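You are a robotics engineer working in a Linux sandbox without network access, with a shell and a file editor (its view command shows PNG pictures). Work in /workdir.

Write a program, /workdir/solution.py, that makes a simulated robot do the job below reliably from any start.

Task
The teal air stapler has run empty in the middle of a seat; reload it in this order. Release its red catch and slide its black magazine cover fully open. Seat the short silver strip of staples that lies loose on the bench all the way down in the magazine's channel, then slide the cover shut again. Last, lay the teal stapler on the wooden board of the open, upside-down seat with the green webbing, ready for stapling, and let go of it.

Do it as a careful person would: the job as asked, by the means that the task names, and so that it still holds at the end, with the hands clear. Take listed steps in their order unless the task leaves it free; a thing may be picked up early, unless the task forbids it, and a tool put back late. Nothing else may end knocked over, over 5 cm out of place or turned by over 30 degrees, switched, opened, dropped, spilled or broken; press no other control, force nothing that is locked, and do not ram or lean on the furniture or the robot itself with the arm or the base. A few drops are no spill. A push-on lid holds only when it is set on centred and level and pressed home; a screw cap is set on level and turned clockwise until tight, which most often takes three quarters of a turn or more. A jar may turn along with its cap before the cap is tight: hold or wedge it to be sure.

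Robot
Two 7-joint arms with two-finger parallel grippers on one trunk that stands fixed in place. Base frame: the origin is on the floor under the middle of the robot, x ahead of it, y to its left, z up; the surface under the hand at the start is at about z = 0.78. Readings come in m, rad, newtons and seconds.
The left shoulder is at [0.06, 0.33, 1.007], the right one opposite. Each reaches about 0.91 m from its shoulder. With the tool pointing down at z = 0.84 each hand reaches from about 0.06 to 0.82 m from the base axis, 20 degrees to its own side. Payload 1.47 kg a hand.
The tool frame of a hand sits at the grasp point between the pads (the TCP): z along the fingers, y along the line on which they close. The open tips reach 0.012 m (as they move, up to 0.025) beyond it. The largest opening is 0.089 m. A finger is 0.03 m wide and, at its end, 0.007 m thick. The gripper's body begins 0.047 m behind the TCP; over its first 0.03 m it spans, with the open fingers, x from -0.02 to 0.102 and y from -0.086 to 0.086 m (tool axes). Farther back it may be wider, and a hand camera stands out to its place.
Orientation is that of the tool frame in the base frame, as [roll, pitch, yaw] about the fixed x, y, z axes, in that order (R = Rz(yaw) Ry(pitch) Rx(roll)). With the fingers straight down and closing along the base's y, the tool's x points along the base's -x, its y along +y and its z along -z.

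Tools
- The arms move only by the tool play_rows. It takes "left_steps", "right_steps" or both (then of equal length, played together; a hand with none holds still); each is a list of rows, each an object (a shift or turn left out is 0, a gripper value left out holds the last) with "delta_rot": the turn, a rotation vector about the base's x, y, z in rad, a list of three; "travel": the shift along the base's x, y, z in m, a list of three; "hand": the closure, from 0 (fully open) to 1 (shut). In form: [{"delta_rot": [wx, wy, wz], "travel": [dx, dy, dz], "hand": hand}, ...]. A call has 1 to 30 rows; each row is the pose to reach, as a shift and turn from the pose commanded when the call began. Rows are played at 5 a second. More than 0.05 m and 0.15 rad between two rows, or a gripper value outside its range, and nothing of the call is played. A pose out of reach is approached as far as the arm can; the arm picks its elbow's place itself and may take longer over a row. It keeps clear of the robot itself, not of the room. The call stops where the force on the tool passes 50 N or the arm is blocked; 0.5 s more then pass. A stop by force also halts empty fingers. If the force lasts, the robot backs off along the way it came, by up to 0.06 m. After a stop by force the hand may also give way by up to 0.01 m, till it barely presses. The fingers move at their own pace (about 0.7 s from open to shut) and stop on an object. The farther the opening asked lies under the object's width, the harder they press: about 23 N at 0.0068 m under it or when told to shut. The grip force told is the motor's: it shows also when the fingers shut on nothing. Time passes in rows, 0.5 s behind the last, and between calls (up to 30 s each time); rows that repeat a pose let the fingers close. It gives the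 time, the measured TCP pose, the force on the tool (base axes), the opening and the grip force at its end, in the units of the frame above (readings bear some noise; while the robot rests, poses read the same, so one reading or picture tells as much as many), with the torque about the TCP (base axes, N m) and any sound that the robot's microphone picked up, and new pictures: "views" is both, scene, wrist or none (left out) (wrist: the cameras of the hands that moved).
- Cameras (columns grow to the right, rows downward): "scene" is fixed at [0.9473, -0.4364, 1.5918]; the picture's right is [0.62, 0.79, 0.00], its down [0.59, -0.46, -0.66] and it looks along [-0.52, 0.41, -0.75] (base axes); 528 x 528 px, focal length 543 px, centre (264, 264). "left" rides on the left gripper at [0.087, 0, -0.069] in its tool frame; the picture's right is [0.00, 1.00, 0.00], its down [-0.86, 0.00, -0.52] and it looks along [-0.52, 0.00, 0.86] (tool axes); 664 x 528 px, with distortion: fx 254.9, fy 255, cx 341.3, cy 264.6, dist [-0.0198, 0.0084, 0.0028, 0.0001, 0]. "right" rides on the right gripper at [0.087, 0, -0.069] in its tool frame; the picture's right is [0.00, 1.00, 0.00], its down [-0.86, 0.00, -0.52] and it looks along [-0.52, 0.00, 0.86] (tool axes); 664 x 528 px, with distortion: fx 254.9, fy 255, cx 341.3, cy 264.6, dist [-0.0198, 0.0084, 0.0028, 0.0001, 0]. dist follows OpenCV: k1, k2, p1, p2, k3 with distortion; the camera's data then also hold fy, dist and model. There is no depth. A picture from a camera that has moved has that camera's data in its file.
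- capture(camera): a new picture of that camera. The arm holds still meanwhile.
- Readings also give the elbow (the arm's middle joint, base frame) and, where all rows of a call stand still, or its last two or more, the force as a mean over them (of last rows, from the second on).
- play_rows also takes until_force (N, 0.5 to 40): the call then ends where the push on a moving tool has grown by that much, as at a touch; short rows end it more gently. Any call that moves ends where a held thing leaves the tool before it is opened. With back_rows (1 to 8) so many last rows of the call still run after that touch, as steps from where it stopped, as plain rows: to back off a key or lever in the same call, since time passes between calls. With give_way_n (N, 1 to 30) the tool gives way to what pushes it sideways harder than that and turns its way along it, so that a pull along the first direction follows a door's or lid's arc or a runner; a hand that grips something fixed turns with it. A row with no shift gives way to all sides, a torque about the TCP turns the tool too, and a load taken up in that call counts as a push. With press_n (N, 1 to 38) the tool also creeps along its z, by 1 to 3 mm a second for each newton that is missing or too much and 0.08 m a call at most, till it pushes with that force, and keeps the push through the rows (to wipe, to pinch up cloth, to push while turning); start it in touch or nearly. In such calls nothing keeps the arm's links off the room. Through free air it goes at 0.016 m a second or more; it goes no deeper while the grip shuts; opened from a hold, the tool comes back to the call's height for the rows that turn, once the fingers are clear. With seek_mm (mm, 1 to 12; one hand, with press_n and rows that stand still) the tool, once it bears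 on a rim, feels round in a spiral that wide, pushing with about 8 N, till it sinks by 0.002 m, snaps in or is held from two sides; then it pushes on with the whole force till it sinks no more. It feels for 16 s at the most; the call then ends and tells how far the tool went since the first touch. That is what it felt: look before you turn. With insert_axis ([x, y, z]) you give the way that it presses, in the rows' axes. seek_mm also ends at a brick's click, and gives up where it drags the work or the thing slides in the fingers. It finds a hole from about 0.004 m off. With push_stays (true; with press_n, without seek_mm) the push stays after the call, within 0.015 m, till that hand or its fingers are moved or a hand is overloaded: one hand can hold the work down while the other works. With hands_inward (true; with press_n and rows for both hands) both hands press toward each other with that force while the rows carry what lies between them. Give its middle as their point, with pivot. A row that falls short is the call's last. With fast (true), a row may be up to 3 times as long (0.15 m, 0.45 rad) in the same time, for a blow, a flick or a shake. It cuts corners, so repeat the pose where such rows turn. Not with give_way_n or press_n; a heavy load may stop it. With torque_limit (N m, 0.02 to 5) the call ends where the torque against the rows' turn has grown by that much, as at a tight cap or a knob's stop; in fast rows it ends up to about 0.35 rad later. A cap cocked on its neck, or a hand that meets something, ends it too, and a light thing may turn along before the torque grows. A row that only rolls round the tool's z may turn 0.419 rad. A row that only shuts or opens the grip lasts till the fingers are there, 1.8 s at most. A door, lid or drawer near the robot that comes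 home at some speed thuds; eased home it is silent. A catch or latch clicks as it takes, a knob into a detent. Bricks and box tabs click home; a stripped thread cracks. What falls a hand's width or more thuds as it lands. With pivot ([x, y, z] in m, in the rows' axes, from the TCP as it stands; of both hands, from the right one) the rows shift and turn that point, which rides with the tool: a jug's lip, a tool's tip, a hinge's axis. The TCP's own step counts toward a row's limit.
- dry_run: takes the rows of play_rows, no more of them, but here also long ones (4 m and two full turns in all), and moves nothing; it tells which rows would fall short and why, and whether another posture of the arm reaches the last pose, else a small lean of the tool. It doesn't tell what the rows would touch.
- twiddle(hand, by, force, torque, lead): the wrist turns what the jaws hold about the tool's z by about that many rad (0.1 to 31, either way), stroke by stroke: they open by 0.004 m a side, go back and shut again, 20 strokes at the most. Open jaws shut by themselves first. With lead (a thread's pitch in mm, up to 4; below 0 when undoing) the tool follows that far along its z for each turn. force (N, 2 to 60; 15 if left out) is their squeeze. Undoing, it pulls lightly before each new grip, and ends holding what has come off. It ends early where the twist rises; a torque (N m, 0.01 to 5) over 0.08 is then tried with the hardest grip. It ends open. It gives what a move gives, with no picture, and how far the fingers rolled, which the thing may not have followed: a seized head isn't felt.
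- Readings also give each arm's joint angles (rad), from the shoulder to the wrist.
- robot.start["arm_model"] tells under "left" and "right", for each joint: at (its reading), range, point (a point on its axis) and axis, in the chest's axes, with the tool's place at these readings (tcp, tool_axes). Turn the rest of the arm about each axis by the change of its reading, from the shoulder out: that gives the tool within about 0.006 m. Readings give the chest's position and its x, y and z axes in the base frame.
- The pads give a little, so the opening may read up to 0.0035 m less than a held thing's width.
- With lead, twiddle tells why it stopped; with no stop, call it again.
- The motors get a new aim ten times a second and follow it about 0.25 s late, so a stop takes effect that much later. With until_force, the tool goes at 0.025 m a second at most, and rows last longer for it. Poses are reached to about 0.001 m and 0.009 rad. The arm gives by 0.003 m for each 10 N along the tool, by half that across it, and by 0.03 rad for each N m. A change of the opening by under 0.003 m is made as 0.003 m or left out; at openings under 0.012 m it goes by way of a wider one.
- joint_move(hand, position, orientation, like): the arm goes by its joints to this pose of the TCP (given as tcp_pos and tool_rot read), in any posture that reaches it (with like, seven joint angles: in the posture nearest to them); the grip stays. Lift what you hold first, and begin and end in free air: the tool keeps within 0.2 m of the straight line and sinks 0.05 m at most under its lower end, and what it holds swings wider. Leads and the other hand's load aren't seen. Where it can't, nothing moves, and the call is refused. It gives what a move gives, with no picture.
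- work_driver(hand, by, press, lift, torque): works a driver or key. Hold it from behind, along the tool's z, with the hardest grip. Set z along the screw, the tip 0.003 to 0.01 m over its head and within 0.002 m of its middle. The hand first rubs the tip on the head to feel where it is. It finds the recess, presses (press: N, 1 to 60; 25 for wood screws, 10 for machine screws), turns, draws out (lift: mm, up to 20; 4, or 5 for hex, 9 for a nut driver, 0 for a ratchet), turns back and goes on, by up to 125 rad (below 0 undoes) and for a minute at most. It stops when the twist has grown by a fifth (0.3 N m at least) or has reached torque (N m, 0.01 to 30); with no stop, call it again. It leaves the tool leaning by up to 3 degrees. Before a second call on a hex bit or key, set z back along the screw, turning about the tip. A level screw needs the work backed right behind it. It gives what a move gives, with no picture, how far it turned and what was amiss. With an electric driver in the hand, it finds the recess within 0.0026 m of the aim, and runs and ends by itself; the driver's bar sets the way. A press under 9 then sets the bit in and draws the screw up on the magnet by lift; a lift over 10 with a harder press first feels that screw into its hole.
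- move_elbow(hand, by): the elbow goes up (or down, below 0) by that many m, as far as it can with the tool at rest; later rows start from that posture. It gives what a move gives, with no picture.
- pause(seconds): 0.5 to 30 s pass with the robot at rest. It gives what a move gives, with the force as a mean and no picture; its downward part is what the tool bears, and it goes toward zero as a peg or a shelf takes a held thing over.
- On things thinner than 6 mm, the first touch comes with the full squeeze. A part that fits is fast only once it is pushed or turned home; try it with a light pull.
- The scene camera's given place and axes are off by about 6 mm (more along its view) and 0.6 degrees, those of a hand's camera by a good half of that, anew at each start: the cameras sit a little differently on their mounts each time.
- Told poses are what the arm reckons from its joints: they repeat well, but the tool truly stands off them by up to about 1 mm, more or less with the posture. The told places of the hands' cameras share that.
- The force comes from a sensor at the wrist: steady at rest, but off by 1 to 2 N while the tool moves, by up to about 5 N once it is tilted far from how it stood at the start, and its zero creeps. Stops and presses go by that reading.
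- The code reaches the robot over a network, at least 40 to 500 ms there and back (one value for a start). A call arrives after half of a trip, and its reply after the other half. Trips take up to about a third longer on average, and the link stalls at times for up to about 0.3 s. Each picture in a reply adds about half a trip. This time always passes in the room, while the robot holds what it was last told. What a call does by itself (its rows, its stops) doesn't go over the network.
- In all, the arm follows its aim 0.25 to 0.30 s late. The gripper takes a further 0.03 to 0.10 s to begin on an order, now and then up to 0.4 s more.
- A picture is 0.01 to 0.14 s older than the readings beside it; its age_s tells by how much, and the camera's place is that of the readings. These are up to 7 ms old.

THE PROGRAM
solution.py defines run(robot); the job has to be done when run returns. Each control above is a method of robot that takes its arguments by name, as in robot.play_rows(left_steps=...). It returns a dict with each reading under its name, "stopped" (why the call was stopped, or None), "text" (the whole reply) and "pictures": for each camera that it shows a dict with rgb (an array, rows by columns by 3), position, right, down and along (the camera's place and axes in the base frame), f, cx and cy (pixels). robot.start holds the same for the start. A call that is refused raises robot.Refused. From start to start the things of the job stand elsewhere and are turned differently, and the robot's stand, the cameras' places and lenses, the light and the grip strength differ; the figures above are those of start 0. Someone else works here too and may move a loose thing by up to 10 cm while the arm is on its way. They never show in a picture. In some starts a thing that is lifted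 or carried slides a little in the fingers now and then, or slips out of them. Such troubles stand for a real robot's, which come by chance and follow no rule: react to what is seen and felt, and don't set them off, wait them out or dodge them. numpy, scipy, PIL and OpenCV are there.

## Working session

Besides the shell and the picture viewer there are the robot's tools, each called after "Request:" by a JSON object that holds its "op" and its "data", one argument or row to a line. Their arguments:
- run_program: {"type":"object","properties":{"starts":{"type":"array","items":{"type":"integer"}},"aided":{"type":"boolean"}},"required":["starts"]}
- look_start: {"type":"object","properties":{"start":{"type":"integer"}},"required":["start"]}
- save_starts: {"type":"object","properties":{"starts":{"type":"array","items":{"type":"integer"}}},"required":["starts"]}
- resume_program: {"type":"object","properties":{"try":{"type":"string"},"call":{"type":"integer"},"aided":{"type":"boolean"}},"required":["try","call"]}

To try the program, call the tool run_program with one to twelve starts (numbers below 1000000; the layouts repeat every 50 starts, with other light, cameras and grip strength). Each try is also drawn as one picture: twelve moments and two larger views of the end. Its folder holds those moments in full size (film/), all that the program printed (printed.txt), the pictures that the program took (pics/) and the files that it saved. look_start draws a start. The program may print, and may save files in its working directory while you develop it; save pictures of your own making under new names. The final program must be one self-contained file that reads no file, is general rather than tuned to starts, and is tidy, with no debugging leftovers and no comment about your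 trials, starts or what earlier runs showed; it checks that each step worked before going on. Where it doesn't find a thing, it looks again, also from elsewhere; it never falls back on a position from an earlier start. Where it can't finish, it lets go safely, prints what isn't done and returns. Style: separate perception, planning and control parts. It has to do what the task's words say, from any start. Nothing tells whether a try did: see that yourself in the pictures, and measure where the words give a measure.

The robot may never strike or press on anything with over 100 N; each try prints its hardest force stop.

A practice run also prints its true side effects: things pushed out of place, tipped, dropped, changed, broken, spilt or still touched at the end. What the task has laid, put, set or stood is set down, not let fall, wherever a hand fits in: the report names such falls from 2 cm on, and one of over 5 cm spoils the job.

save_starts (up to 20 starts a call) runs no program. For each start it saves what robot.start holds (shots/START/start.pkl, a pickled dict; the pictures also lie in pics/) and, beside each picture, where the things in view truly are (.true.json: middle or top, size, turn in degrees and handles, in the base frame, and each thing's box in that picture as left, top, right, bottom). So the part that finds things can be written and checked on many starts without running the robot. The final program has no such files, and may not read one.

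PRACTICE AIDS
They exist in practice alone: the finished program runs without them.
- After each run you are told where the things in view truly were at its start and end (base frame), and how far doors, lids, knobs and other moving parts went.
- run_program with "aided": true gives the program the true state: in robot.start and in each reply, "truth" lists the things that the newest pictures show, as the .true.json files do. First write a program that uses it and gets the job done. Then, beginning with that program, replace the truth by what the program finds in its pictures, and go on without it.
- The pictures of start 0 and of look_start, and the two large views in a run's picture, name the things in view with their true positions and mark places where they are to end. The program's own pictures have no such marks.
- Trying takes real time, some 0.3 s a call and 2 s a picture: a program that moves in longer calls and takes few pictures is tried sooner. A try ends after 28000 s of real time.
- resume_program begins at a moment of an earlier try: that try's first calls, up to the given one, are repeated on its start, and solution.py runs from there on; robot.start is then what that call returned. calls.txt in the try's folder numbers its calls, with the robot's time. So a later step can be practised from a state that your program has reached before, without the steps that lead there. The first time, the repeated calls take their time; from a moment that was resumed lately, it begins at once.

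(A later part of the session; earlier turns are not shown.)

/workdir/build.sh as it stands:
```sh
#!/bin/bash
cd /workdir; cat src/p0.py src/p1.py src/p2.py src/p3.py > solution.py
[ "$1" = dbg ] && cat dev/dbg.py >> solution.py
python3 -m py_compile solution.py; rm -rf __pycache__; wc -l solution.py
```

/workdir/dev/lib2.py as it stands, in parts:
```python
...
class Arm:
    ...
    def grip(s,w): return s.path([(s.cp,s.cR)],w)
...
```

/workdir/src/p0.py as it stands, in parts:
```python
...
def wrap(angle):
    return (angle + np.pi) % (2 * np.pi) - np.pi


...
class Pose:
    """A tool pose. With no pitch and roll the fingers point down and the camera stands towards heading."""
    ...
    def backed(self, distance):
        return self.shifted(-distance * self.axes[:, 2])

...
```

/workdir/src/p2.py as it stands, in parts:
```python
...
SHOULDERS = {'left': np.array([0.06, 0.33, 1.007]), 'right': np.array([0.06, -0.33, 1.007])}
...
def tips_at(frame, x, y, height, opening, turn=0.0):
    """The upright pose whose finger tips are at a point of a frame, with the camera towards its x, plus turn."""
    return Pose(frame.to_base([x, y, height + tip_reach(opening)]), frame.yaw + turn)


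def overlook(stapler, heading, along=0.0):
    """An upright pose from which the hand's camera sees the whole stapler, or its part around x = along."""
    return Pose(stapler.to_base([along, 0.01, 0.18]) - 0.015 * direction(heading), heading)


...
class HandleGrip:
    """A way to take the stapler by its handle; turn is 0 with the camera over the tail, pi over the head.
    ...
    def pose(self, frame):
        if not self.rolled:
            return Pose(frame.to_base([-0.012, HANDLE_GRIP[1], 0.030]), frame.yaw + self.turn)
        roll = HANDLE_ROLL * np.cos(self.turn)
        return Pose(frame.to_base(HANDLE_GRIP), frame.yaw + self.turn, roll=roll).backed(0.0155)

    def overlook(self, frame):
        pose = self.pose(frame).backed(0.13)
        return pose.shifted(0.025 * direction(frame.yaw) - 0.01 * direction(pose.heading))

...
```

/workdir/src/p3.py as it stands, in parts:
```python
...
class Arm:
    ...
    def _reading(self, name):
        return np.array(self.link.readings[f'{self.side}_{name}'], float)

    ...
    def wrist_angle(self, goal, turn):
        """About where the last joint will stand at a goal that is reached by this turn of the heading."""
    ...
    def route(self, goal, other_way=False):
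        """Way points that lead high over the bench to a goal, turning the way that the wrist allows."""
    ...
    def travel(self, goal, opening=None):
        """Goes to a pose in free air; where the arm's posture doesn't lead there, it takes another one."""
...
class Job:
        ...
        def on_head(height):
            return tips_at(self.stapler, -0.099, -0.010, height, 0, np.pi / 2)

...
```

```bash
cd /workdir && cat src/p2.py dev/dbg.py && sed -n 1,250p src/p3.py
```

```text
# ======================================================================================================
# Planning
# ======================================================================================================

SHOULDERS = {'left': np.array([0.06, 0.33, 1.007]), 'right': np.array([0.06, -0.33, 1.007])}
EASY_STRETCH = 0.68     # from shoulder to wrist
WORK_YAW = -np.pi / 2   # head to the left hand, hose and catch to the right hand
SEAT_RIM_Z = BENCH_Z + 0.11
HANDLE_ROLL = np.radians(30)
HANDLE_WIDTH, KNOB_WIDTH, CATCH_WIDTH = 0.036, 0.020, 0.017
STRIP_BITE = 0.006      # how far the left hand's fingers lap over the strip's faces

STAPLER_OUTLINE = box(np.linspace(-0.134, 0.125, 8), (-0.074, 0.0, 0.072), (0,))
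ROLLED_HAND_OUTLINE = box((-0.11, -0.04, 0.03), (-0.13,), (0,))


def stretch(side, pose):
    return np.linalg.norm(pose.backed(0.25).position - SHOULDERS[side])


def gap_to_seat(seat, points):
    beyond = abs(seat.to_local(points))[:, :2] - (seat.hole + 0.12)
    return np.linalg.norm(np.maximum(beyond, 0), axis=1).min()


def tips_at(frame, x, y, height, opening, turn=0.0):
    """The upright pose whose finger tips are at a point of a frame, with the camera towards its x, plus turn."""
    return Pose(frame.to_base([x, y, height + tip_reach(opening)]), frame.yaw + turn)


def overlook(stapler, heading, along=0.0):
    """An upright pose from which the hand's camera sees the whole stapler, or its part around x = along."""
    return Pose(stapler.to_base([along, 0.01, 0.18]) - 0.015 * direction(heading), heading)


@dataclass(frozen=True)
class HandleGrip:
    """A way to take the stapler by its handle; turn is 0 with the camera over the tail, pi over the head.

    At the centre of mass the trigger stands beside the handle, and only a rolled hand keeps clear of it.
    An upright hand has to grip farther back, which will do to pull the stapler along the bench.
    """
    turn: float
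    rolled: bool = True

    @property
    def opening(self):
        return 0.047 if self.rolled else 0.055

    def pose(self, frame):
        if not self.rolled:
            return Pose(frame.to_base([-0.012, HANDLE_GRIP[1], 0.030]), frame.yaw + self.turn)
        roll = HANDLE_ROLL * np.cos(self.turn)
        return Pose(frame.to_base(HANDLE_GRIP), frame.yaw + self.turn, roll=roll).backed(0.0155)

    def overlook(self, frame):
        pose = self.pose(frame).backed(0.13)
        return pose.shifted(0.025 * direction(frame.yaw) - 0.01 * direction(pose.heading))

    def frame(self, pose):
        """Where the stapler is while a hand at this pose holds it level."""
        turned = Frame(np.zeros(3), pose.heading - self.turn)
        return Frame(pose.position - self.pose(turned).position, turned.yaw)


def plan_work_place(bench, seat, strip):
    """A free place on the bench where both hands can work on the stapler."""
    footing = box(np.linspace(-0.13, 0.11, 7), np.linspace(-0.07, 0.065, 8), (0,))
    room = box(np.arange(-0.14, 0.18, 0.006), np.arange(-0.075, 0.085, 0.006), (0,))

    def cost(place):
        to_strip = np.linalg.norm(place.to_base(room)[:, :2] - strip.origin[:2], axis=1).min() if strip else 1.0
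        return (np.linalg.norm(place.origin[:2] - (0.45, -0.18))
                + 2.0 * bench.off_bench(place.to_base(footing)) + 1.0 * bench.cluttered(place.to_base(room))
                + 5.0 * max(0, 0.05 - gap_to_seat(seat, place.to_base(STAPLER_OUTLINE)))
                + 4.0 * max(0, 0.07 - to_strip)
                + 5.0 * max(0, stretch('left', channel_pose(place, CHANNEL_RIM)) - EASY_STRETCH))

    places = box(np.arange(0.36, 0.62, 0.01), np.arange(-0.36, -0.05, 0.01), (BENCH_Z,))
    return min((Frame(origin, WORK_YAW) for origin in places), key=cost)


def turn_to_work(stapler, hose_side):
    """The turn that brings the stapler to the work yaw without winding the hose round it."""
    yaw = wrap(stapler.yaw)
    by_the_left = yaw > np.radians(70) or (yaw > np.radians(-20) and hose_side > 0)
    return WORK_YAW - yaw + (2 * np.pi if by_the_left else 0)


def frames_between(start, goal, turn):
    count = int(np.ceil(max(abs(turn) / 0.5, np.linalg.norm(goal - start.origin) / 0.08, 1)))
    return [Frame(start.origin + (goal - start.origin) * k / count, start.yaw + turn * k / count)
            for k in range(1, count + 1)]


def plan_shifts(stapler, place, turn, seat):
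    """Ways to bring the stapler to the work place, or nearer to it, best first: (grip, frames on the way)."""
    away = (place.origin - seat.origin) * (1, 1, 0)
    away /= np.linalg.norm(away)
    outline = np.vstack([STAPLER_OUTLINE, ROLLED_HAND_OUTLINE])
    grips = (0.0, np.pi)
    ways = []
    if gap_to_seat(seat, stapler.to_base(ROLLED_HAND_OUTLINE)) > 0.02:
        least_gap = min(0.02, gap_to_seat(seat, stapler.to_base(STAPLER_OUTLINE)) - 0.005)
        for part in (turn, turn / 2):
            routes = [frames_between(stapler, place.origin, part)]
            for retreat in (0.0, 0.05, 0.1):
                there = frames_between(stapler, place.origin + retreat * away, 0)
                turned = frames_between(there[-1], there[-1].origin, part)
                routes.append(there + turned + frames_between(turned[-1], place.origin, 0))
            clear = [route for route in routes
                     if min(gap_to_seat(seat, frame.to_base(outline)) for frame in route) > least_gap]
            ways += [(HandleGrip(grip), route) for route in clear[:1] for grip in grips]
    pull = frames_between(stapler, place.origin + 0.05 * away, 0)
    if np.linalg.norm(pull[-1].origin - stapler.origin) > 0.02:
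        ways += [(HandleGrip(grip, rolled=False), pull) for grip in grips]
    return ways


def strip_pose(strip, height, opening):
    """The right hand's upright pose with a finger before each end of the strip."""
    heading = wrap(2 * (strip.yaw + np.pi / 2 + 0.7)) / 2 - 0.7
    return Pose(strip.origin + UP * (height + tip_reach(opening)), heading)


def hand_over_poses(point, depth):
    """The giving and the taking pose for a strip at point, whose middle is depth beyond the right hand's TCP."""
    giver = Pose(point, -np.pi / 2, pitch=np.pi / 4).backed(depth)
    taker = Pose(point, 0.0, roll=-np.pi / 4).backed(tip_reach(STRIP_SIZE[2]) + STRIP_SIZE[1] / 2 - STRIP_BITE)
    return giver, taker


def plan_hand_over(stapler, seat, bench):
    """A point low over free bench, beyond the magazine, where the strip changes hands."""
    under = box(np.arange(-0.04, 0.041, 0.005), np.arange(-0.04, 0.041, 0.005), (0,))
    left_hand = box((-0.05, 0.03, 0.11), (0.0, 0.07, 0.14), (0,))

    def cost(point):
        return (np.linalg.norm(point - stapler.to_base([-0.06, CHANNEL_Y, 0.05]))
                + 0.5 * bench.cluttered(point + under)
                + 8.0 * max(0, 0.025 - gap_to_seat(seat, point + left_hand))
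                + 5.0 * max(0, stretch('left', hand_over_poses(point, 0.02)[1]) - EASY_STRETCH))

    return min(stapler.to_base(box(np.arange(-0.1, 0.15, 0.01), np.arange(0.14, 0.2, 0.01), (0.05,))), key=cost)


def channel_pose(stapler, height, sideways=0.0, along=-0.058):
    """The left hand's pose with its finger tips at this height over the channel."""
    return tips_at(stapler, along, CHANNEL_Y + sideways, height, STRIP_SIZE[2])


def plan_rest_on_board(seat):
    """Where the stapler is to lie: along a bare side of the board, head on the corner, nose to the cover's edge."""
    sides = [seat.turned(quarters) for quarters in range(4) if quarters not in seat.padded]
    side = min(sides, key=lambda each: abs(wrap(each.yaw - WORK_YAW)))
    return Frame(side.to_base([-0.045, side.hole[1] + 0.021, 0]), side.yaw)




# ---- development trace
import sys as _sys, pickle as _pk
_T={}
_log=open('trace.txt','w')
def _w(*a): print(*a,file=_log,flush=True)
_call=Link.call
def _traced(self,name,**kw):
    r=_call(self,name,**kw)
    for t in r.get('truth') or []: _T[t['name']]=t
    f=_sys._getframe(1); names=[]
    while f:
        if isinstance(f.f_locals.get('self'),Job): names.append(f.f_code.co_name)
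        f=f.f_back
    R=self.readings; side='left' if ('left_steps' in kw or kw.get('camera')=='left' or kw.get('hand')=='left') else 'right'
    if name=='dry_run': _w('   dry',r['text'][:200]); return r
    rot=R[side+'_tool_rot']
    extra=[l[:130] for l in r['text'].split('\n') if not l.startswith(('left_','right_','chest','time','stopped','left joints','right joints','truth','pictures')) and name!='capture']
    _w('%6.1f'%R['time_s'],names[0] if names else '',name[:4],side[0],R[side+'_tcp_pos'],'h%.0f'%np.degrees(rot[2]),'w%.1f'%(R[side+'_width']*1000),'F',R[side+'_force'],'q',np.round(R[side+'_joint angles'],1).tolist(),(r['stopped'] or '')[:70],extra or '')
    return r
Link.call=_traced
_see=Job.see_stapler
def _see2(self,arm):
    ok=_see(self,arm); s=self.stapler; t=_T.get('air stapler')
    _w('      stapler',ok,s.origin.round(4),'%.1f'%np.degrees(s.yaw),'cover',s.cover and round(s.cover*1000,1),'catch',s.catch and round(s.catch*1000,1),s.fit and (s.fit.matched.tolist(),s.fit.in_sight.tolist()),
       t and ('TRUE',t['centre'],t['yaw'],t['tilt'],_T['magazine cover']['now'],_T['teal stapler catch']['now']))
    return ok
Job.see_stapler=_see2
def _wrapf(name,fmt):
    f=globals()[name]
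    def g(*a,**k):
        r=f(*a,**k); _w('      '+name,fmt(r)); return r
    globals()[name]=g
_fr=lambda r: r and (r.origin.round(4).tolist(),round(float(np.degrees(r.yaw)),1))
_wrapf('fit_strip',lambda r:(_fr(r),_T.get('staple strip')and(_T['staple strip']['centre'],_T['staple strip']['yaw'])))
_wrapf('plan_work_place',_fr); _wrapf('plan_rest_on_board',_fr); _wrapf('find_seat',lambda r: r and (_fr(r),r.hole.round(3),r.padded))
_wrapf('plan_hand_over',lambda r:r.round(3)); _wrapf('strip_in_channel',lambda r:(r,_T.get('staple strip'))); _wrapf('swing_in_hand',lambda r:(np.degrees(r),_T.get('air stapler',{}).get('tilt')))
_wrapf('turn_to_work',np.degrees); _wrapf('calibrate',lambda r:r and (r.offset*1000).round(1))
# ======================================================================================================
# Control: arms and cameras
# ======================================================================================================

TRAVEL_Z = BENCH_Z + 0.18
WRIST_RANGE = 2.95


class Trouble(Exception):
    """The job can't go on."""


class Link:
    """The robot's calls, with the latest readings."""

    def __init__(self, robot):
        self.robot = robot
        self.readings = dict(robot.start)

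    def call(self, name, **arguments):
        try:
            reply = getattr(self.robot, name)(**arguments)
        except self.robot.Refused as refusal:
            raise Trouble(f'{name} was refused: {refusal}')
        self.readings.update(reply)
        return reply

    def scene_view(self, picture=None):
        picture = picture or self.call('capture', camera='scene')['pictures']['scene']
        return View(picture, Mount.unknown(0.006, 0.01))


class Arm:
    """One arm with its gripper and camera. Every move starts from the measured pose."""

    def __init__(self, link, side):
        self.link, self.side = link, side
        self.mount = None
        self.stopped = None

    def _reading(self, name):
        return np.array(self.link.readings[f'{self.side}_{name}'], float)

    @property
    def pose(self):
        roll, pitch, heading = self._reading('tool_rot')
        return Pose(self._reading('tcp_pos'), heading, pitch, wrap(roll - np.pi))

    @property
    def opening(self):
        return float(self._reading('width'))

    @property
    def lift(self):
        """The upward force on the tool."""
        return self._reading('force')[2]

    def holds(self, width, tolerance=0.004):
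        return abs(self.opening - width) < tolerance and self._reading('gripper_force') > 5

    def look(self, picture=None):
        """A view from the hand's camera. The first one that shows the empty fingers well calibrates it."""
        picture = picture or self.link.call('capture', camera=self.side)['pictures'][self.side]
        told = Mount.unknown(0.003, 0.006)
        if self.mount is None and self.opening > 0.03 and self._reading('gripper_force') < 5:
            self.mount = calibrate(View(picture, told, self.pose, self.opening))
        return View(picture, self.mount or told, self.pose, self.opening)

    def _rows(self, poses):
        start = self.pose
        return [{'travel': (pose.position - start.position).tolist(),
                 'delta_rot': Rotation.from_matrix(pose.axes @ start.axes.T).as_rotvec().tolist()}
                for pose in poses]

    def _steps(self, goals, step, spin):
        poses, last = [], self.pose.numbers()
        for goal in goals:
            change = goal.numbers() - last
            change[3:] = wrap(change[3:])
            count = int(np.ceil(max(np.linalg.norm(change[:3]) / step, abs(change[3:]).sum() / spin, 1e-6)))
            poses += [Pose(at[:3], *at[3:]) for at in last + np.outer(np.arange(1, count + 1) / count, change)]
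            last = last + change
        return poses

    def _play(self, rows, opening=None, **options):
        if opening is not None:
            rows = [dict(row, hand=float(np.clip(1 - opening / MAX_OPENING, 0, 1))) for row in rows]
        self.stopped = self.link.call('play_rows', **{f'{self.side}_steps': rows}, **options)['stopped']

    def at(self, goal, distance=0.008):
        pose = self.pose
        return (np.linalg.norm(pose.position - goal.position) < distance
                and Rotation.from_matrix(pose.axes @ goal.axes.T).magnitude() < 0.06)

    def move(self, *goals, opening=None, speed=0.18, spin=0.65, until_force=None):
        """Goes straight through the goals. True if it got to the last one without a stop."""
        options = {} if until_force is None else {'until_force': float(until_force)}
        poses = self._steps(goals, speed / 5, spin / 5)
        for first in range(0, len(poses), 30):
            self._play(self._rows(poses[first:first + 30]), opening, **options)
            if self.stopped or not self.at(poses[first:first + 30][-1], 0.03):
                return False
        return self.at(goals[-1])

    def settle(self, goal):
        """Moves to a pose close by and takes out what error is left."""
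        for _ in range(3):
            if self.at(goal, 0.0005):
                break
            self.move(goal, speed=0.03)

    def feel(self, goal, force, speed=0.012):
        """Creeps towards a goal. True if a touch ended the move."""
        self.move(goal, speed=speed, until_force=force)
        return bool(self.stopped)

    def set_opening(self, opening):
        self._play([{}], opening)

    def press_and_stay(self, force):
        self._play([{}] * 6, press_n=force, push_stays=True)

    def wrist_angle(self, goal, turn):
        """About where the last joint will stand at a goal that is reached by this turn of the heading."""
        def bearing(pose):
            x, y, _ = pose.backed(0.2).position - SHOULDERS[self.side]
            return np.arctan2(y, x)

        sense = 1 if self.side == 'left' else -1
        return self._reading('joint angles')[6] + sense * (turn - wrap(bearing(goal) - bearing(self.pose)))

    def route(self, goal, other_way=False):
        """Way points that lead high over the bench to a goal, turning the way that the wrist allows."""
        start = self.pose
        short = wrap(goal.heading - start.heading)
        turns = [short, short - np.copysign(2 * np.pi, short)]
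        if abs(short) > 0.3 and abs(self.wrist_angle(goal, short)) > WRIST_RANGE:
            turns.sort(key=lambda turn: abs(self.wrist_angle(goal, turn)))
        turn = turns[other_way]
        if abs(turn) < 0.3 and np.linalg.norm((goal.position - start.position)[:2]) < 0.03:
            return [goal]
        first, last = (pose.shifted(UP * max(0, TRAVEL_Z - pose.position[2])) for pose in (start, goal))
        middle = (first.numbers() + last.numbers()) / 2
        return [first, Pose(middle[:3], start.heading + turn / 2, *middle[4:]), last, goal]

    def can_follow(self, goals):
        poses = self._steps(goals, 0.5, 1.2)
        reply = self.link.call('dry_run', **{f'{self.side}_steps': self._rows(poses[:30])})
        return f'{self.side} hand would fall short' not in reply

    def travel(self, goal, opening=None):
        """Goes to a pose in free air; where the arm's posture doesn't lead there, it takes another one."""
        if self.move(*self.route(goal), opening=opening):
            return
        if not self.stopped:
            self.rise()
            high = goal.shifted(UP * max(0, TRAVEL_Z + 0.05 - goal.position[2]))
            self.link.call('joint_move', hand=self.side, position=high.position.tolist(),
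                           orientation=[wrap(np.pi + high.roll), high.pitch, wrap(high.heading)])
            if self.move(goal, opening=opening):
                return
        raise Trouble(f'the {self.side} hand did not get to {goal.position.round(3)} ({self.stopped})')

    def rise(self):
        pose = self.pose
        self.move(pose.shifted(UP * max(0, TRAVEL_Z + 0.05 - pose.position[2])))


# ======================================================================================================
# Control: the job
# ======================================================================================================

PARKED = {'left': Pose(np.array([0.42, 0.33, 1.06]), 0.0),
          'right': Pose(np.array([0.40, -0.44, 1.03]), 0.0)}
VANTAGES = {'left': [Pose(np.array([x, y, 1.1]), -np.pi / 2) for x, y in ((0.5, 0.22), (0.55, 0.05), (0.5, 0.4))],
            'right': [Pose(np.array([x, y, 1.06]), heading) for x, y, heading in (
                (0.55, -0.3, -np.pi / 2), (0.6, -0.2, 0.0), (0.52, -0.15, np.pi / 2), (0.62, -0.4, 0.0))]}


class Job:
    def __init__(self, robot):
        self.link = Link(robot)
        self.left, self.right = Arm(self.link, 'left'), Arm(self.link, 'right')
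        self.seat = self.stapler = self.strip = self.bench = None

    # Looking ------------------------------------------------------------------------------------------

    def park(self, arm):
        if not arm.at(PARKED[arm.side]):
            arm.travel(PARKED[arm.side])

    def other(self, arm):
        return self.left if arm is self.right else self.right

    def views_around(self, arms):
        """Ever more views: from where the hands are, from the scene camera, then from other places."""
        for arm in arms:
            yield arm.look()
        yield self.link.scene_view()
        for arm in arms:
            self.park(self.other(arm))
            for vantage in VANTAGES[arm.side]:
                arm.travel(vantage, opening=MAX_OPENING)
                yield arm.look()
            self.park(arm)
        yield self.link.scene_view()

    def search(self, name, find, arms, views=()):
        for view in chain(views, self.views_around(arms)):
            found = find(view)
            if found is not None:
                return found
        raise Trouble(f'the {name} is nowhere to be seen')

    def survey(self):
        pictures = self.link.readings['pictures']
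        views = [self.right.look(pictures['right']), self.left.look(pictures['left'])]
        scene = self.link.scene_view(pictures['scene'])
        seat = self.search('open seat', find_seat, [self.left], [views[1], scene])
        x, y, _ = seat.origin
        self.left.travel(Pose(np.array([min(x, 0.55), y - 0.07, 1.12]), -np.pi / 2))
        self.seat = self.search('open seat', find_seat, [self.left])
        self.park(self.left)
        self.stapler = self.search('stapler', find_stapler, [self.right, self.left], views + [scene])
        self.strip = next((strip for view in views + [scene] for strip in find_strips(view)), None)
        self.bench = BenchMap(views, self.stapler)
        for arm in (self.left, self.right):
            for vantage in VANTAGES[arm.side]:
                if arm.mount is None:
                    arm.travel(vantage, opening=MAX_OPENING)
                    arm.look()

    def see_stapler(self, arm):
        """Updates the stapler from one picture. False if it isn't found in it."""
        view = arm.look()
        stapler = fit_stapler(view, self.stapler) or find_stapler(view, self.stapler.origin[2])
        self.stapler = stapler or self.stapler
        return stapler is not None

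    def search_stapler(self, arm):
        self.stapler = self.search('stapler', lambda view: find_stapler(view) or find_stapler(view, BOARD_Z),
                                   [arm, self.other(arm)])

    def inspect(self, arm, pose_for, opening=None):
        """Looks at the stapler from a pose that is relative to it, and follows it if it has been moved."""
        for _ in range(5):
            before = self.stapler
            arm.travel(pose_for(before), opening)
            if not self.see_stapler(arm):
                self.search_stapler(arm)
```

```bash
cd /workdir && sed -n 250,615p src/p3.py
```

```text
                self.search_stapler(arm)
            elif self.stapler.near(before, 0.012, 0.12):
                return self.stapler
        raise Trouble('the stapler does not stay in place')

    def part_state(self, arm, part):
        """How far the cover or the catch is slid open, from the first of several views that shows it whole."""
        for along, turn in ((0.0, 0.0), (0.03, 0.0), (0.0, np.pi / 2)):
            stapler = self.inspect(arm, lambda frame: overlook(frame, frame.yaw + turn, along), opening=0.054)
            if getattr(stapler, part) is not None:
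                return getattr(stapler, part)
        raise Trouble(f"the stapler's {part} can't be made out")

    # Moving the stapler -------------------------------------------------------------------------------

    def take_stapler(self, arm, grip):
        """Grips the handle. False, with the hand clear again, if the stapler isn't where it was planned for."""
        planned = self.stapler
        for pose_for in (grip.overlook, lambda frame: grip.pose(frame).backed(0.06)):
            goal = pose_for(self.stapler)
            if pose_for == grip.overlook:
                arm.travel(goal, grip.opening)
            else:
                arm.move(goal)
            if not self.see_stapler(arm):
                arm.rise()
                self.search_stapler(arm)
                return False
            if not self.stapler.near(planned, 0.03, 0.2):
                return False
        goal = grip.pose(self.stapler)
        arm.settle(goal.backed(0.045))
        arm.feel(goal, 5, speed=0.025)
        if arm.at(goal, 0.004):
            arm.set_opening(0)
            if arm.holds(HANDLE_WIDTH):
                return True
        self.let_go_of_stapler(arm, grip)
        return False

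    def let_go_of_stapler(self, arm, grip):
        arm.set_opening(grip.opening)
        arm.move(arm.pose.backed(0.045), speed=0.06)
        arm.move(arm.pose.backed(0.08))

    def set_stapler_down(self, arm, grip, frame, unloaded):
        """Lowers the stapler till the hand bears nothing, as it did at the force unloaded, and lets go."""
        goal = grip.pose(frame)
        if arm.holds(HANDLE_WIDTH) and arm.pose.position[2] > goal.position[2] + 0.045:
            arm.move(goal.shifted(UP * 0.04), speed=0.06)
        if arm.holds(HANDLE_WIDTH):
            arm.feel(goal.shifted(-UP * 0.015), np.clip(unloaded - arm.lift + 2, 4, 16), speed=0.015)
        if arm.holds(HANDLE_WIDTH):
            self.stapler = Stapler(np.r_[grip.frame(arm.pose).origin[:2], frame.origin[2]], grip.frame(arm.pose).yaw)
            self.let_go_of_stapler(arm, grip)
        else:
            self.lost_stapler(arm)

    def lost_stapler(self, arm):
        print('The stapler slipped out of the hand.')
        arm.move(arm.pose.backed(0.05), speed=0.08)
        arm.rise()
        arm.set_opening(MAX_OPENING)
        self.search_stapler(arm)

    def shift_stapler(self, arm, grip, route):
        """Carries the stapler just over the bench through the frames of a route."""
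        if not self.take_stapler(arm, grip):
            return
        unloaded, height = arm.lift, UP * (0.04 if grip.rolled else 0.008)
        arm.move(arm.pose.shifted(height), speed=0.04)
        if arm.holds(HANDLE_WIDTH):
            arm.move(*[grip.pose(frame).shifted(height) for frame in route], speed=0.09, spin=0.55)
        here = grip.frame(arm.pose)
        self.set_stapler_down(arm, grip, Frame(np.r_[here.origin[:2], BENCH_Z], here.yaw), unloaded)

    def bring_to_work_place(self):
        arm, hose_side = self.right, self.bench.hose_side
        place = plan_work_place(self.bench, self.seat, self.strip)
        for _ in range(8):
            if self.stapler.near(place, 0.015, 0.09):
                self.inspect(arm, lambda frame: overlook(frame, frame.yaw), opening=0.054)
                if self.stapler.near(place, 0.02, 0.12):
                    return
            for grip, route in plan_shifts(self.stapler, place, turn_to_work(self.stapler, hose_side), self.seat):
                start = grip.pose(self.stapler)
                if arm.can_follow(arm.route(grip.overlook(self.stapler)) + [start] + [grip.pose(f) for f in route]):
                    self.park(self.left)
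                    self.shift_stapler(arm, grip, route)
                    break
            else:
                raise Trouble("the stapler lies where the hand can't take it")
        raise Trouble("the stapler couldn't be brought to a place to work on it")

    # Catch and cover ----------------------------------------------------------------------------------

    def steady_stapler(self):
        """The left hand presses on the stapler's head, so that it stays put while the right hand works."""
        def on_head(height):
            return tips_at(self.stapler, -0.099, -0.010, height, 0, np.pi / 2)

        self.left.travel(on_head(0.065), opening=0)
        if not self.left.feel(on_head(0.038), 3) or not self.left.at(on_head(0.046), 0.006):
            self.left.rise()
            return False
        self.left.press_and_stay(12)
        return True

    def stop_steadying(self):
        self.left.move(self.left.pose.shifted(UP * 0.02), speed=0.05)
        self.park(self.left)

    def push_catch(self):
        def pose(y, height):
            return tips_at(self.stapler, 0.068, y, height, 0)

        self.right.travel(pose(0.044, 0.06), opening=0)
        if not self.right.feel(pose(0.044, 0.038), 3, speed=0.02):
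            self.right.feel(pose(0.024, 0.038), 5, speed=0.008)
            self.right.move(pose(0.040, 0.040), speed=0.03)
        self.right.move(self.right.pose.shifted(UP * 0.025), speed=0.08)

    def slide(self, pose_at, start, end, width, opening):
        """Grips a knob at pose_at(start, height), slides it against its stop near end, and lets go."""
        arm, onward = self.right, np.sign(end - start)
        arm.travel(pose_at(start, 0.06), opening)
        if not arm.feel(pose_at(start, 0.0365), 3, speed=0.02):
            arm.set_opening(0)
            if arm.holds(width):
                if abs(end - start) < 0.015 or not arm.feel(pose_at(end - onward * 0.006, 0.0365), 15, speed=0.025):
                    arm.feel(pose_at(end + onward * 0.004, 0.0365), 8, speed=0.006)
            arm.set_opening(opening)
        arm.move(arm.pose.shifted(UP * 0.025), speed=0.08)

    def slide_cover(self, start, end):
        def pose_at(cover, height):
            return tips_at(self.stapler, 0.0404 + cover, CHANNEL_Y, height, KNOB_WIDTH)

        self.slide(pose_at, start, end, KNOB_WIDTH, 0.034)

    def latch_catch(self, start):
        def pose_at(catch, height):
            return tips_at(self.stapler, 0.0647, 0.027 - catch, height + 0.001, CATCH_WIDTH, np.pi / 2)

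        self.slide(pose_at, start, 0.0, CATCH_WIDTH, 0.027)

    def work_part(self, part, wanted, tolerance, act):
        """Acts on the cover or the catch of the steadied stapler till the camera shows it where it is wanted."""
        for attempt in range(5):
            state = self.part_state(self.right, part)
            if abs(state - wanted) < tolerance:
                return
            if attempt < 4 and self.steady_stapler():
                act(state)
                self.stop_steadying()
        raise Trouble(f"the stapler's {part} stays {state / MM:.0f} mm open")

    def release_catch(self):
        self.work_part('catch', CATCH_TRAVEL, 0.0012, lambda _: self.push_catch())

    def open_cover(self):
        self.work_part('cover', COVER_TRAVEL, 0.0015, lambda state: self.slide_cover(state, COVER_TRAVEL))

    def shut_cover(self):
        self.work_part('cover', 0.0, 0.0012, lambda state: self.slide_cover(state, 0.0))
        self.work_part('catch', 0.0, 0.0012, self.latch_catch)

    # The strip ----------------------------------------------------------------------------------------

    def see_strip(self, guess):
        """The strip as the right camera shows it near a guess, or None."""
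        view = self.right.look()
        x, y, _ = guess.origin
        strips = find_strips(view, (x - 0.17, x + 0.17), (y - 0.17, y + 0.17))
        return next(filter(None, (fit_strip(view, strip) for strip in strips)), None)

    def close_in_on_strip(self):
        """Brings the open right hand down over the strip, looking again at each stage."""
        arm, refuted = self.right, []

        def find(view):
            return next((strip for strip in find_strips(view)
                         if not any(strip.near(other, 0.015, np.inf) for other in refuted)), None)

        for _ in range(6):
            self.strip = self.strip or self.search('strip', find, [arm, self.left])
            self.park(self.left)
            for height in (0.11, 0.025):
                guess = self.strip
                arm.travel(strip_pose(guess, height, 0.054), opening=0.054)
                self.strip = self.see_strip(guess)
                if self.strip is None:
                    refuted.append(guess)
                if self.strip is None or not self.strip.near(guess, 0.02, np.inf):
                    break
            else:
                return
        raise Trouble("the strip can't be made out from close by")

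    def pick_strip(self):
        """Takes the strip by its ends. Gives how far its middle lies beyond the TCP, or None after a miss."""
        arm = self.right
        self.close_in_on_strip()
        arm.settle(strip_pose(self.strip, 0.012, 0.054))
        touched = arm.feel(strip_pose(self.strip, -0.006, 0.054), 3, speed=0.008)
        bench = arm.pose.position[2] - tip_reach(arm.opening)
        if touched and abs(bench - BENCH_Z) < 0.003:
            arm.move(arm.pose.shifted(UP * 0.0025))
            arm.set_opening(0)
            depth = arm.pose.position[2] - bench - STRIP_SIZE[2] / 2
            if arm.holds(STRIP_SIZE[0], 0.003):
                arm.move(arm.pose.shifted(UP * 0.04), speed=0.05)
                if arm.holds(STRIP_SIZE[0], 0.003):
                    return depth
        arm.set_opening(0.054)
        arm.rise()
        return None

    def hand_over(self, depth):
        """Passes the strip from the right hand to the left. True if the left then holds it by its wide faces."""
        giver, taker = hand_over_poses(plan_hand_over(self.stapler, self.seat, self.bench), depth)
        self.right.move(giver, speed=0.1)
        if self.right.holds(STRIP_SIZE[0], 0.003):
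            self.right.settle(giver)
            self.left.travel(taker.backed(0.05), opening=0.024)
            self.left.settle(taker.backed(0.025))
            self.left.feel(taker, 3, speed=0.02)
            if self.left.at(taker, 0.003) and self.right.holds(STRIP_SIZE[0], 0.003):
                self.left.set_opening(0)
            if self.left.holds(STRIP_SIZE[2], 0.0025) or self.left.holds(STRIP_SIZE[1], 0.0025):
                self.right.set_opening(0.054)
                self.right.move(giver.backed(0.06), speed=0.06)
                self.park(self.right)
                if self.left.holds(STRIP_SIZE[1], 0.0025):
                    self.put_strip_back(self.left)
                return self.left.holds(STRIP_SIZE[2], 0.0025)
            self.left.set_opening(0.024)
            self.left.move(taker.backed(0.06), speed=0.06)
            self.park(self.left)
        self.put_strip_back(self.right)
        return False

    def put_strip_back(self, arm):
        """Lays down what the hand may still hold of the strip, right below, and lifts the hand away."""
        if arm.opening > 0.003:
            upright = Pose(arm.pose.to_base([0, 0, 0.022]) + UP * 0.022, arm.pose.heading)
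            arm.move(upright, speed=0.08)
            arm.feel(replace(upright, position=np.r_[upright.position[:2], BENCH_Z + 0.018]), 3)
        arm.set_opening(max(0.03, arm.opening + 0.014))
        arm.rise()

    def lower_into_channel(self):
        """Lowers the strip into the channel till the finger tips are just above its rim, and lets go."""
        arm = self.left
        over = channel_pose(self.stapler, CHANNEL_RIM + 0.028)
        arm.move(replace(over, position=np.r_[arm.pose.position[:2], over.position[2]]), over, speed=0.1)
        for sideways in (0.0, 0.0, 0.0012, -0.0012, 0.0024, -0.0024):
            before = self.stapler
            if not arm.holds(STRIP_SIZE[2], 0.0025):
                return
            if not self.see_stapler(arm) or not self.stapler.near(before, 0.012, 0.12):
                self.inspect(arm, lambda frame: overlook(frame, frame.yaw))
                arm.move(channel_pose(self.stapler, CHANNEL_RIM + 0.028), speed=0.1)
                continue
            arm.settle(channel_pose(self.stapler, CHANNEL_RIM + 0.013, sideways))
            arm.feel(channel_pose(self.stapler, CHANNEL_RIM + 0.0005, sideways), 2.5, speed=0.006)
            if arm.at(channel_pose(self.stapler, CHANNEL_RIM + 0.0005, sideways), 0.0025):
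                arm.set_opening(0.014)
                arm.move(arm.pose.shifted(UP * 0.02), speed=0.04)
                return
            arm.move(channel_pose(self.stapler, CHANNEL_RIM + 0.028), speed=0.04)
        raise Trouble("the strip doesn't go into the channel")

    def strip_is_seated(self):
        """Looks for the strip in the channel, presses on it, and feels that it stands no higher than the rim."""
        arm = self.left
        arm.move(channel_pose(self.stapler, CHANNEL_RIM + 0.06, along=-0.075), opening=0.03)
        view = arm.look()
        self.stapler = fit_stapler(view, self.stapler) or self.stapler
        along = strip_in_channel(view, self.stapler)
        if along is None:
            return False
        along = np.clip(along, -0.065, -0.035)
        arm.move(channel_pose(self.stapler, CHANNEL_RIM + 0.015, along=along), opening=0, speed=0.06)
        arm.feel(channel_pose(self.stapler, CHANNEL_RIM - 0.005, along=along), 6, speed=0.008)
        height = self.stapler.to_local(arm.pose.position)[2] - tip_reach(0)
        arm.move(arm.pose.shifted(UP * 0.03), speed=0.06)
        return height < CHANNEL_RIM + 0.002

    def load_strip(self):
        self.right.mount = self.stapler.fit.mount
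        for _ in range(6):
            depth = self.pick_strip()
            if depth is not None and self.hand_over(depth):
                self.lower_into_channel()
                seated = self.strip_is_seated()
                self.park(self.left)
                if seated:
                    return
            print('The strip is not in the channel yet; looking for it again.')
            self.strip = None
        raise Trouble("the strip couldn't be brought into the channel")

    # Onto the seat ------------------------------------------------------------------------------------

    def carry_to_board(self, rest):
        arm, grip = self.left, HandleGrip(0.0)
        if not self.take_stapler(arm, grip):
            return
        start, unloaded = self.stapler, arm.lift
        arm.move(arm.pose.shifted(UP * 0.04), speed=0.04)
        clear = SEAT_RIM_Z + 0.04
        if arm.holds(HANDLE_WIDTH):
            arm.move(grip.pose(Frame(np.r_[start.origin[:2], clear], start.yaw)), speed=0.08)
        if not arm.holds(HANDLE_WIDTH) or abs(swing_in_hand(arm.look(), grip.frame(arm.pose))) > np.radians(22):
            self.set_stapler_down(arm, grip, start, unloaded)
        elif arm.move(grip.pose(Frame(np.r_[rest.origin[:2], clear], rest.yaw)), speed=0.12, spin=0.4):
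            self.set_stapler_down(arm, grip, rest, unloaded)
        elif arm.holds(HANDLE_WIDTH):
            arm.move(grip.pose(Frame(np.r_[start.origin[:2], clear], start.yaw)), speed=0.1, spin=0.4)
            self.set_stapler_down(arm, grip, start, unloaded)
        else:
            self.lost_stapler(arm)

    def lay_on_board(self):
        self.park(self.right)
        rest = plan_rest_on_board(self.seat)
        for _ in range(5):
            self.carry_to_board(rest)
            if self.stapler.origin[2] > BENCH_Z + 0.03:
                self.inspect(self.left, HandleGrip(0.0).overlook)
                if self.stapler.near(rest, 0.03, 0.25):
                    self.park(self.left)
                    return
        raise Trouble("the stapler couldn't be laid on the board")

    def give_up(self):
        """Sets down whatever is held, right where it is, and lifts both hands clear."""
        for arm in (self.left, self.right):
            try:
                if arm.opening > 0.003 and arm.holds(arm.opening):
                    arm.feel(arm.pose.shifted(UP * (BENCH_Z + 0.015 - arm.pose.position[2])), 12, speed=0.02)
                    arm.set_opening(arm.opening + 0.011)
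                arm.move(arm.pose.backed(0.05), speed=0.06)
                arm.rise()
            except Trouble as trouble:
                print(f'The {arm.side} hand could not be withdrawn: {trouble}.')


def run(robot):
    job = Job(robot)
    steps = [('find the things', job.survey),
             ('put the stapler where both hands reach it', job.bring_to_work_place),
             ('release the catch', job.release_catch),
             ('open the cover', job.open_cover),
             ('seat the strip', job.load_strip),
             ('shut the cover', job.shut_cover),
             ('lay the stapler on the board', job.lay_on_board)]
    for index, (name, step) in enumerate(steps):
        try:
            step()
        except Trouble as trouble:
            job.give_up()
            print(f'Stopped: {trouble}. Not done: {"; ".join(name for name, _ in steps[index:])}.')
            return
        print(f'Done: {name}.')
```

```bash
cd /workdir && ./build.sh dbg
```

```text
1356 solution.py
```

Request:
{"op": "run_program", "data": {
  "starts": [0],
  "aided": true
}}

```text
start 0: the program ran to its end; ended at 62 s after 31 calls; force stops 0; side effects: none; picture: runs/015_start0/film.png
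truly, at the start (base frame, m): magazine cover middle [0.494, -0.198, 0.813], slid to 0.0 (shut 0.0, open 0.095); staple strip middle [0.61, -0.34, 0.783], turned -28.0 degrees; teal stapler magazine top [0.546, -0.205, 0.797], turned 173.0 degrees; air stapler middle [0.491, -0.146, 0.803], turned 173.0 degrees; board of the open seat top [0.524, 0.308, 0.85], turned -121.0 degrees; loose thread middle [0.419, 0.045, 0.781]; loose thread middle [0.528, 0.0, 0.781]; teal stapler catch middle [0.421, -0.164, 0.816], slid to -0.0 (shut 0.0, open 0.01); stapler trigger middle [0.538, -0.168, 0.803], turned to -0.0 degrees (shut 0.0, open 17.0); seat cover edge middle [0.519, 0.31, 0.841], its own corners [[0.455, 0.628, 0.882], [0.201, 0.213, 0.882], [0.59, 0.012, 0.885], [0.819, 0.388, 0.886]], 36% lying open; open seat middle [0.522, 0.305, 0.817], turned -121.0 degrees; seat wadding middle [0.329, 0.421, 0.841], its own corners [[0.405, 0.57, 0.852], [0.231, 0.3, 0.854], [0.231, 0.243, 0.829], [0.443, 0.589, 0.829]], 86% lying open
truly, at the end (base frame, m): magazine cover middle [0.501, -0.17, 0.813], slid to 0.0 (shut 0.0, open 0.095); staple strip middle [0.61, -0.34, 0.783], turned -28.0 degrees; teal stapler magazine top [0.502, -0.117, 0.797], turned -91.0 degrees; air stapler middle [0.45, -0.179, 0.803], turned -91.0 degrees; board of the open seat top [0.524, 0.308, 0.85], turned -121.0 degrees; stapler trigger middle [0.466, -0.129, 0.803], turned to -0.0 degrees (shut 0.0, open 17.0); teal stapler catch middle [0.476, -0.246, 0.816], slid to 0.0 (shut 0.0, open 0.01); loose thread middle [0.528, 0.0, 0.781]; loose thread middle [0.419, 0.045, 0.781]; loose thread middle [0.689, 0.0, 0.781]; loose thread middle [0.739, -0.247, 0.781]; loose thread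 middle [0.749, 0.095, 0.781]; loose thread middle [0.797, -0.219, 0.781]; seat cover edge middle [0.519, 0.31, 0.841], its own corners [[0.455, 0.628, 0.882], [0.201, 0.213, 0.882], [0.59, 0.012, 0.885], [0.819, 0.388, 0.886]], 36% lying open; open seat middle [0.522, 0.305, 0.817], turned -121.0 degrees; flat screwdriver middle [0.717, -0.374, 0.791], turned 132.0 degrees
truly, parts that move: magazine cover slides from 0 (shut) to 95 (open) mm: 0 at the start, 0 to 0 on the way, 0 at the end; teal stapler catch slides from 0 (shut) to 10 (open) mm: -0 at the start, -0 to -0 on the way, 0 at the end; stapler trigger turns from 0 (shut) to 17 (open) degrees: -0 at the start, -0 to -0 on the way, -0 at the end
Done: find the things.
Done: put the stapler where both hands reach it.
Stopped: joint_move was refused: it found no way there; nothing moved. Not done: release the catch; open the cover; seat the strip; shut the cover; lay the stapler on the board.
```

```bash
cd /workdir && cut -c1-260 runs/015_start0/trace.txt
```

```text
      calibrate [ 2.  -1.1  0.2 -0.   0.4 -3. ]
      calibrate [ 4.8  3.1 -3.  -1.5  4.   0.6]
      find_seat (([0.5193, 0.304, 0.85], 62.1), array([0.118, 0.108]), ())
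   4.0 survey play l [0.5195, 0.234, 1.12] h-90 w88.7 F [0.3, -0.3, -0.1] q [0.2, -0.0, 0.0, 1.6, 0.0, 1.5, -1.4]  
   4.0 views_around capt l [0.5195, 0.234, 1.12] h-90 w88.7 F [0.3, -0.3, -0.1] q [0.2, -0.0, 0.0, 1.6, 0.0, 1.5, -1.4]  
      find_seat (([0.5216, 0.3074, 0.85], 59.4), array([0.12 , 0.106]), (0,))
   8.8 park play l [0.4192, 0.3296, 1.0599] h0 w88.7 F [0.4, -0.3, 0.2] q [-0.0, -0.4, 0.0, 2.2, 0.0, 1.4, -0.0]  
      plan_work_place ([0.45, -0.18, 0.78], -90.0)
      turn_to_work 97.704250583899
   dry every row is in reach
  13.4 take_stapler play r [0.5282, -0.0562, 0.9288] h172 w46.8 F [0.8, -0.6, -2.5] q [1.3, 0.8, -0.9, 1.3, 0.2, 1.6, -2.6]  
  13.4 see_stapler capt r [0.5282, -0.0562, 0.9288] h172 w46.8 F [0.8, -0.6, -2.5] q [1.3, 0.8, -0.9, 1.3, 0.2, 1.6, -2.6]  
      stapler True [ 0.4903 -0.147   0.78  ] 172.2 cover 0.5 catch 0.3 ([30, 34, 32, 49], [32, 34, 32, 58]) ('TRUE', [0.491, -0.146, 0.803], 173.0, 0, 0.0, -0.0)
  15.3 take_stapler play r [0.5376, -0.093, 0.8688] h172 w47.2 F [0.7, 0.3, -2.3] q [1.3, 0.8, -0.9, 1.5, 0.1, 1.4, -2.6]  
  15.3 see_stapler capt r [0.5376, -0.093, 0.8688] h172 w47.2 F [0.7, 0.3, -2.3] q [1.3, 0.8, -0.9, 1.5, 0.1, 1.4, -2.6]  
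      stapler True [ 0.4899 -0.1462  0.78  ] 172.1 cover None catch 0.1 ([24, 30, 52, 14], [27, 30, 54, 25]) ('TRUE', [0.491, -0.146, 0.803], 173.0, 0, 0.0, -0.0)
  17.6 take_stapler play r [0.5368, -0.1001, 0.8558] h172 w46.8 F [1.0, 0.1, -2.4] q [1.3, 0.8, -0.9, 1.6, 0.2, 1.3, -2.6]  
  20.5 take_stapler play r [0.5335, -0.122, 0.8154] h172 w46.8 F [1.1, -0.2, -2.6] q [1.3, 0.8, -0.9, 1.7, 0.2, 1.2, -2.6]  
  21.8 take_stapler play r [0.5334, -0.1226, 0.8156] h172 w36.0 F [-1.1, -1.8, -1.4] q [1.3, 0.8, -0.9, 1.7, 0.2, 1.2, -2.6]  
  23.9 shift_stapler play r [0.5341, -0.1216, 0.8556] h172 w36.0 F [1.0, -0.1, -12.1] q [1.3, 0.8, -0.9, 1.6, 0.2, 1.3, -2.6]  
  28.9 shift_stapler play r [0.4199, -0.1403, 0.8572] h-90 w36.0 F [-0.1, 1.1, -8.4] q [1.7, -0.5, -1.2, 2.7, -1.4, 0.7, -3.0]  
  33.0 set_stapler_down play r [0.4189, -0.1399, 0.8171] h-90 w36.0 F [0.4, 1.5, -6.6] q [1.9, -0.3, -1.4, 2.7, -1.6, 0.5, -2.8] stopped in row 16 (right hand): the force on the tool changed by as mu 
  34.4 let_go_of_stapler play r [0.4206, -0.1405, 0.8177] h-90 w46.8 F [0.9, 0.7, 1.1] q [1.9, -0.3, -1.5, 2.7, -1.6, 0.5, -2.8]  
  36.1 let_go_of_stapler play r [0.3976, -0.1407, 0.856] h-90 w46.8 F [0.9, 1.1, 1.2] q [1.6, -0.5, -1.1, 2.7, -1.5, 0.7, -3.0]  
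  37.6 let_go_of_stapler play r [0.3569, -0.1404, 0.9252] h-90 w46.8 F [1.0, 0.9, 1.3] q [1.8, -1.1, -0.9, 2.8, -1.4, 1.4, -3.1]  
  39.0 inspect play r [0.3672, -0.1429, 0.9589] h-90 w53.6 F [1.3, 0.5, 0.7] q [2.4, -1.8, -0.9, 2.6, -1.6, 2.2, -3.1]  ['right hand out of reach, approached as far as the arm can: row 2 (row 2: joint 7 at its end (1 is at the shoulder); short by 0.007']
  40.4 inspect play r [0.3666, -0.1427, 1.0101] h-90 w53.6 F [1.0, 0.6, 1.0] q [2.4, -1.6, -0.8, 2.5, -1.4, 2.2, -3.0]  
  47.0 inspect join r [0.4582, -0.1651, 1.01] h-90 w53.6 F [0.3, 0.1, 0.0] q [0.0, -0.2, 0.3, 2.1, 0.1, 1.2, 1.9]  
  48.3 inspect play r [0.4588, -0.1642, 0.9604] h-90 w53.6 F [0.2, 0.2, 0.2] q [0.0, -0.1, 0.3, 2.2, 0.0, 1.1, 1.9]  
  48.3 see_stapler capt r [0.4588, -0.1642, 0.9604] h-90 w53.6 F [0.2, 0.2, 0.2] q [0.0, -0.1, 0.3, 2.2, 0.0, 1.1, 1.9]  
      stapler True [ 0.4488 -0.1783  0.78  ] -90.9 cover 0.4 catch 0.1 ([33, 38, 33, 51], [33, 38, 33, 54]) ('TRUE', [0.45, -0.179, 0.803], -91.0, 0, 0.0, 0.0)
  50.1 inspect play r [0.4595, -0.1637, 0.9594] h-91 w53.6 F [0.0, 0.2, -0.1] q [0.0, -0.1, 0.3, 2.2, 0.0, 1.1, 2.0]  
  50.1 see_stapler capt r [0.4595, -0.1637, 0.9594] h-91 w53.6 F [0.0, 0.2, -0.1] q [0.0, -0.1, 0.3, 2.2, 0.0, 1.1, 2.0]  
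      stapler True [ 0.4485 -0.1783  0.78  ] -90.9 cover 0.5 catch 0.1 ([32, 38, 33, 47], [32, 38, 33, 54]) ('TRUE', [0.45, -0.179, 0.803], -91.0, 0, 0.0, 0.0)
  55.2 steady_stapler play l [0.4459, -0.0782, 0.913] h-0 w0.0 F [-2.4, 14.6, 12.9] q [0.4, 0.4, 0.5, 1.8, -0.2, 1.0, 0.9]  ['left hand out of reach, approached as far as the arm can: row 15 (row 15: the arm would meet the other arm; short by 0.005 m and 0']
  56.5 steady_stapler play l [0.4434, -0.0707, 0.953] h0 w0.0 F [1.5, 14.0, -10.2] q [0.4, 0.3, 0.5, 1.7, -0.1, 1.2, 0.9]  ['left hand out of reach, approached as far as the arm can: row 2 (row 2: the arm would meet the other arm; short by 0.007 m and 0.0']
  58.0 give_up play l [0.4435, -0.0707, 0.9531] h0 w0.0 F [1.3, 14.2, -9.9] q [0.4, 0.3, 0.5, 1.7, -0.1, 1.2, 0.9]  ['left hand out of reach, approached as far as the arm can: row 1 (row 1: the arm would meet the other arm; short by 0.01 m and 0.0 ']
  59.1 give_up play l [0.4435, -0.0707, 0.9531] h0 w0.0 F [1.2, 14.1, -9.9] q [0.4, 0.3, 0.5, 1.7, -0.1, 1.2, 0.9]  ['left hand out of reach, approached as far as the arm can: row 1 (row 1: the arm would meet the other arm; short by 0.028 m and 0.0']
  61.1 give_up play r [0.4588, -0.1727, 1.0051] h-91 w53.6 F [0.2, -10.2, -7.0] q [0.0, -0.2, 0.3, 2.1, 0.1, 1.2, 1.9]  
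  62.3 give_up play r [0.4586, -0.1729, 1.0077] h-91 w53.6 F [1.3, -10.6, -9.5] q [0.0, -0.2, 0.3, 2.1, 0.1, 1.2, 1.9]  
```

```bash
cd /workdir && python3 - <<'E'
import re
p=open('src/p2.py').read()
p=p.replace('''EASY_STRETCH = 0.68     # from shoulder to wrist
''','''EASY_STRETCH = 0.68     # from shoulder to wrist
WRIST_RANGE = 2.9       # of the last joint, either way
''')
p=p.replace('''def gap_to_seat(seat, points):''','''def twist(side, pose):
    """The heading against the arm's bearing, which is about what the last joint has to take up."""
    x, y, _ = pose.backed(0.2).position - SHOULDERS[side]
    return wrap(pose.heading - np.arctan2(y, x))


def most_twist(side, poses):
    return abs(np.unwrap([twist(side, pose) for pose in poses])).max()


def gap_to_seat(seat, points):''')
p=p.replace('''    grips = (0.0, np.pi)
    ways = []
''','''    ways = []

    def add(route, rolled):
        grips = [HandleGrip(turn, rolled) for turn in (0.0, np.pi)]
        twists = {grip: most_twist('right', [grip.pose(frame) for frame in [stapler] + route]) for grip in grips}
        ways.extend((grip, route) for grip in sorted(grips, key=twists.get) if twists[grip] < WRIST_RANGE)

''')
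p=p.replace('''            ways += [(HandleGrip(grip), route) for route in clear[:1] for grip in grips]
''','''            if clear:
                add(clear[0], rolled=True)
''')
p=p.replace('''        ways += [(HandleGrip(grip, rolled=False), pull) for grip in grips]
''','''        add(pull, rolled=False)
''')
open('src/p2.py','w').write(p)
p=open('src/p3.py').read()
p=p.replace("WRIST_RANGE = 2.95\n","")
a=p.index("    def wrist_angle(self, goal, turn):"); b=p.index("        if abs(turn) < 0.3 and np.linalg.norm((goal.position")
p=p[:a]+'''    def route(self, goal):
        """Way points that lead high over the bench to a goal, turning the way that the wrist allows."""
        start = self.pose
        sense = 1 if self.side == 'left' else -1
        turn = wrap(goal.heading - start.heading)
        unwinding = twist(self.side, goal) - sense * self._reading('joint angles')[6]
        if abs(turn) > 0.3:
            turn += 2 * np.pi * round((unwinding - turn) / (2 * np.pi))
'''+p[b:]
p=p.replace("return tips_at(self.stapler, -0.099, -0.010, height, 0, np.pi / 2)","return tips_at(self.stapler, -0.099, -0.010, height, 0, np.pi)")
p=p.replace("""        self.left.travel(on_head(0.065), opening=0)
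""","""        self.right.travel(overlook(self.stapler, self.stapler.yaw, along=0.13))
        self.left.travel(on_head(0.065), opening=0)
""")
p=p.replace("'left': Pose(np.array([0.42, 0.33, 1.06]), 0.0),","'left': Pose(np.array([0.42, 0.40, 1.06]), 0.0),")
open('src/p3.py','w').write(p)
E
./build.sh dbg
```

```text
1364 solution.py
```

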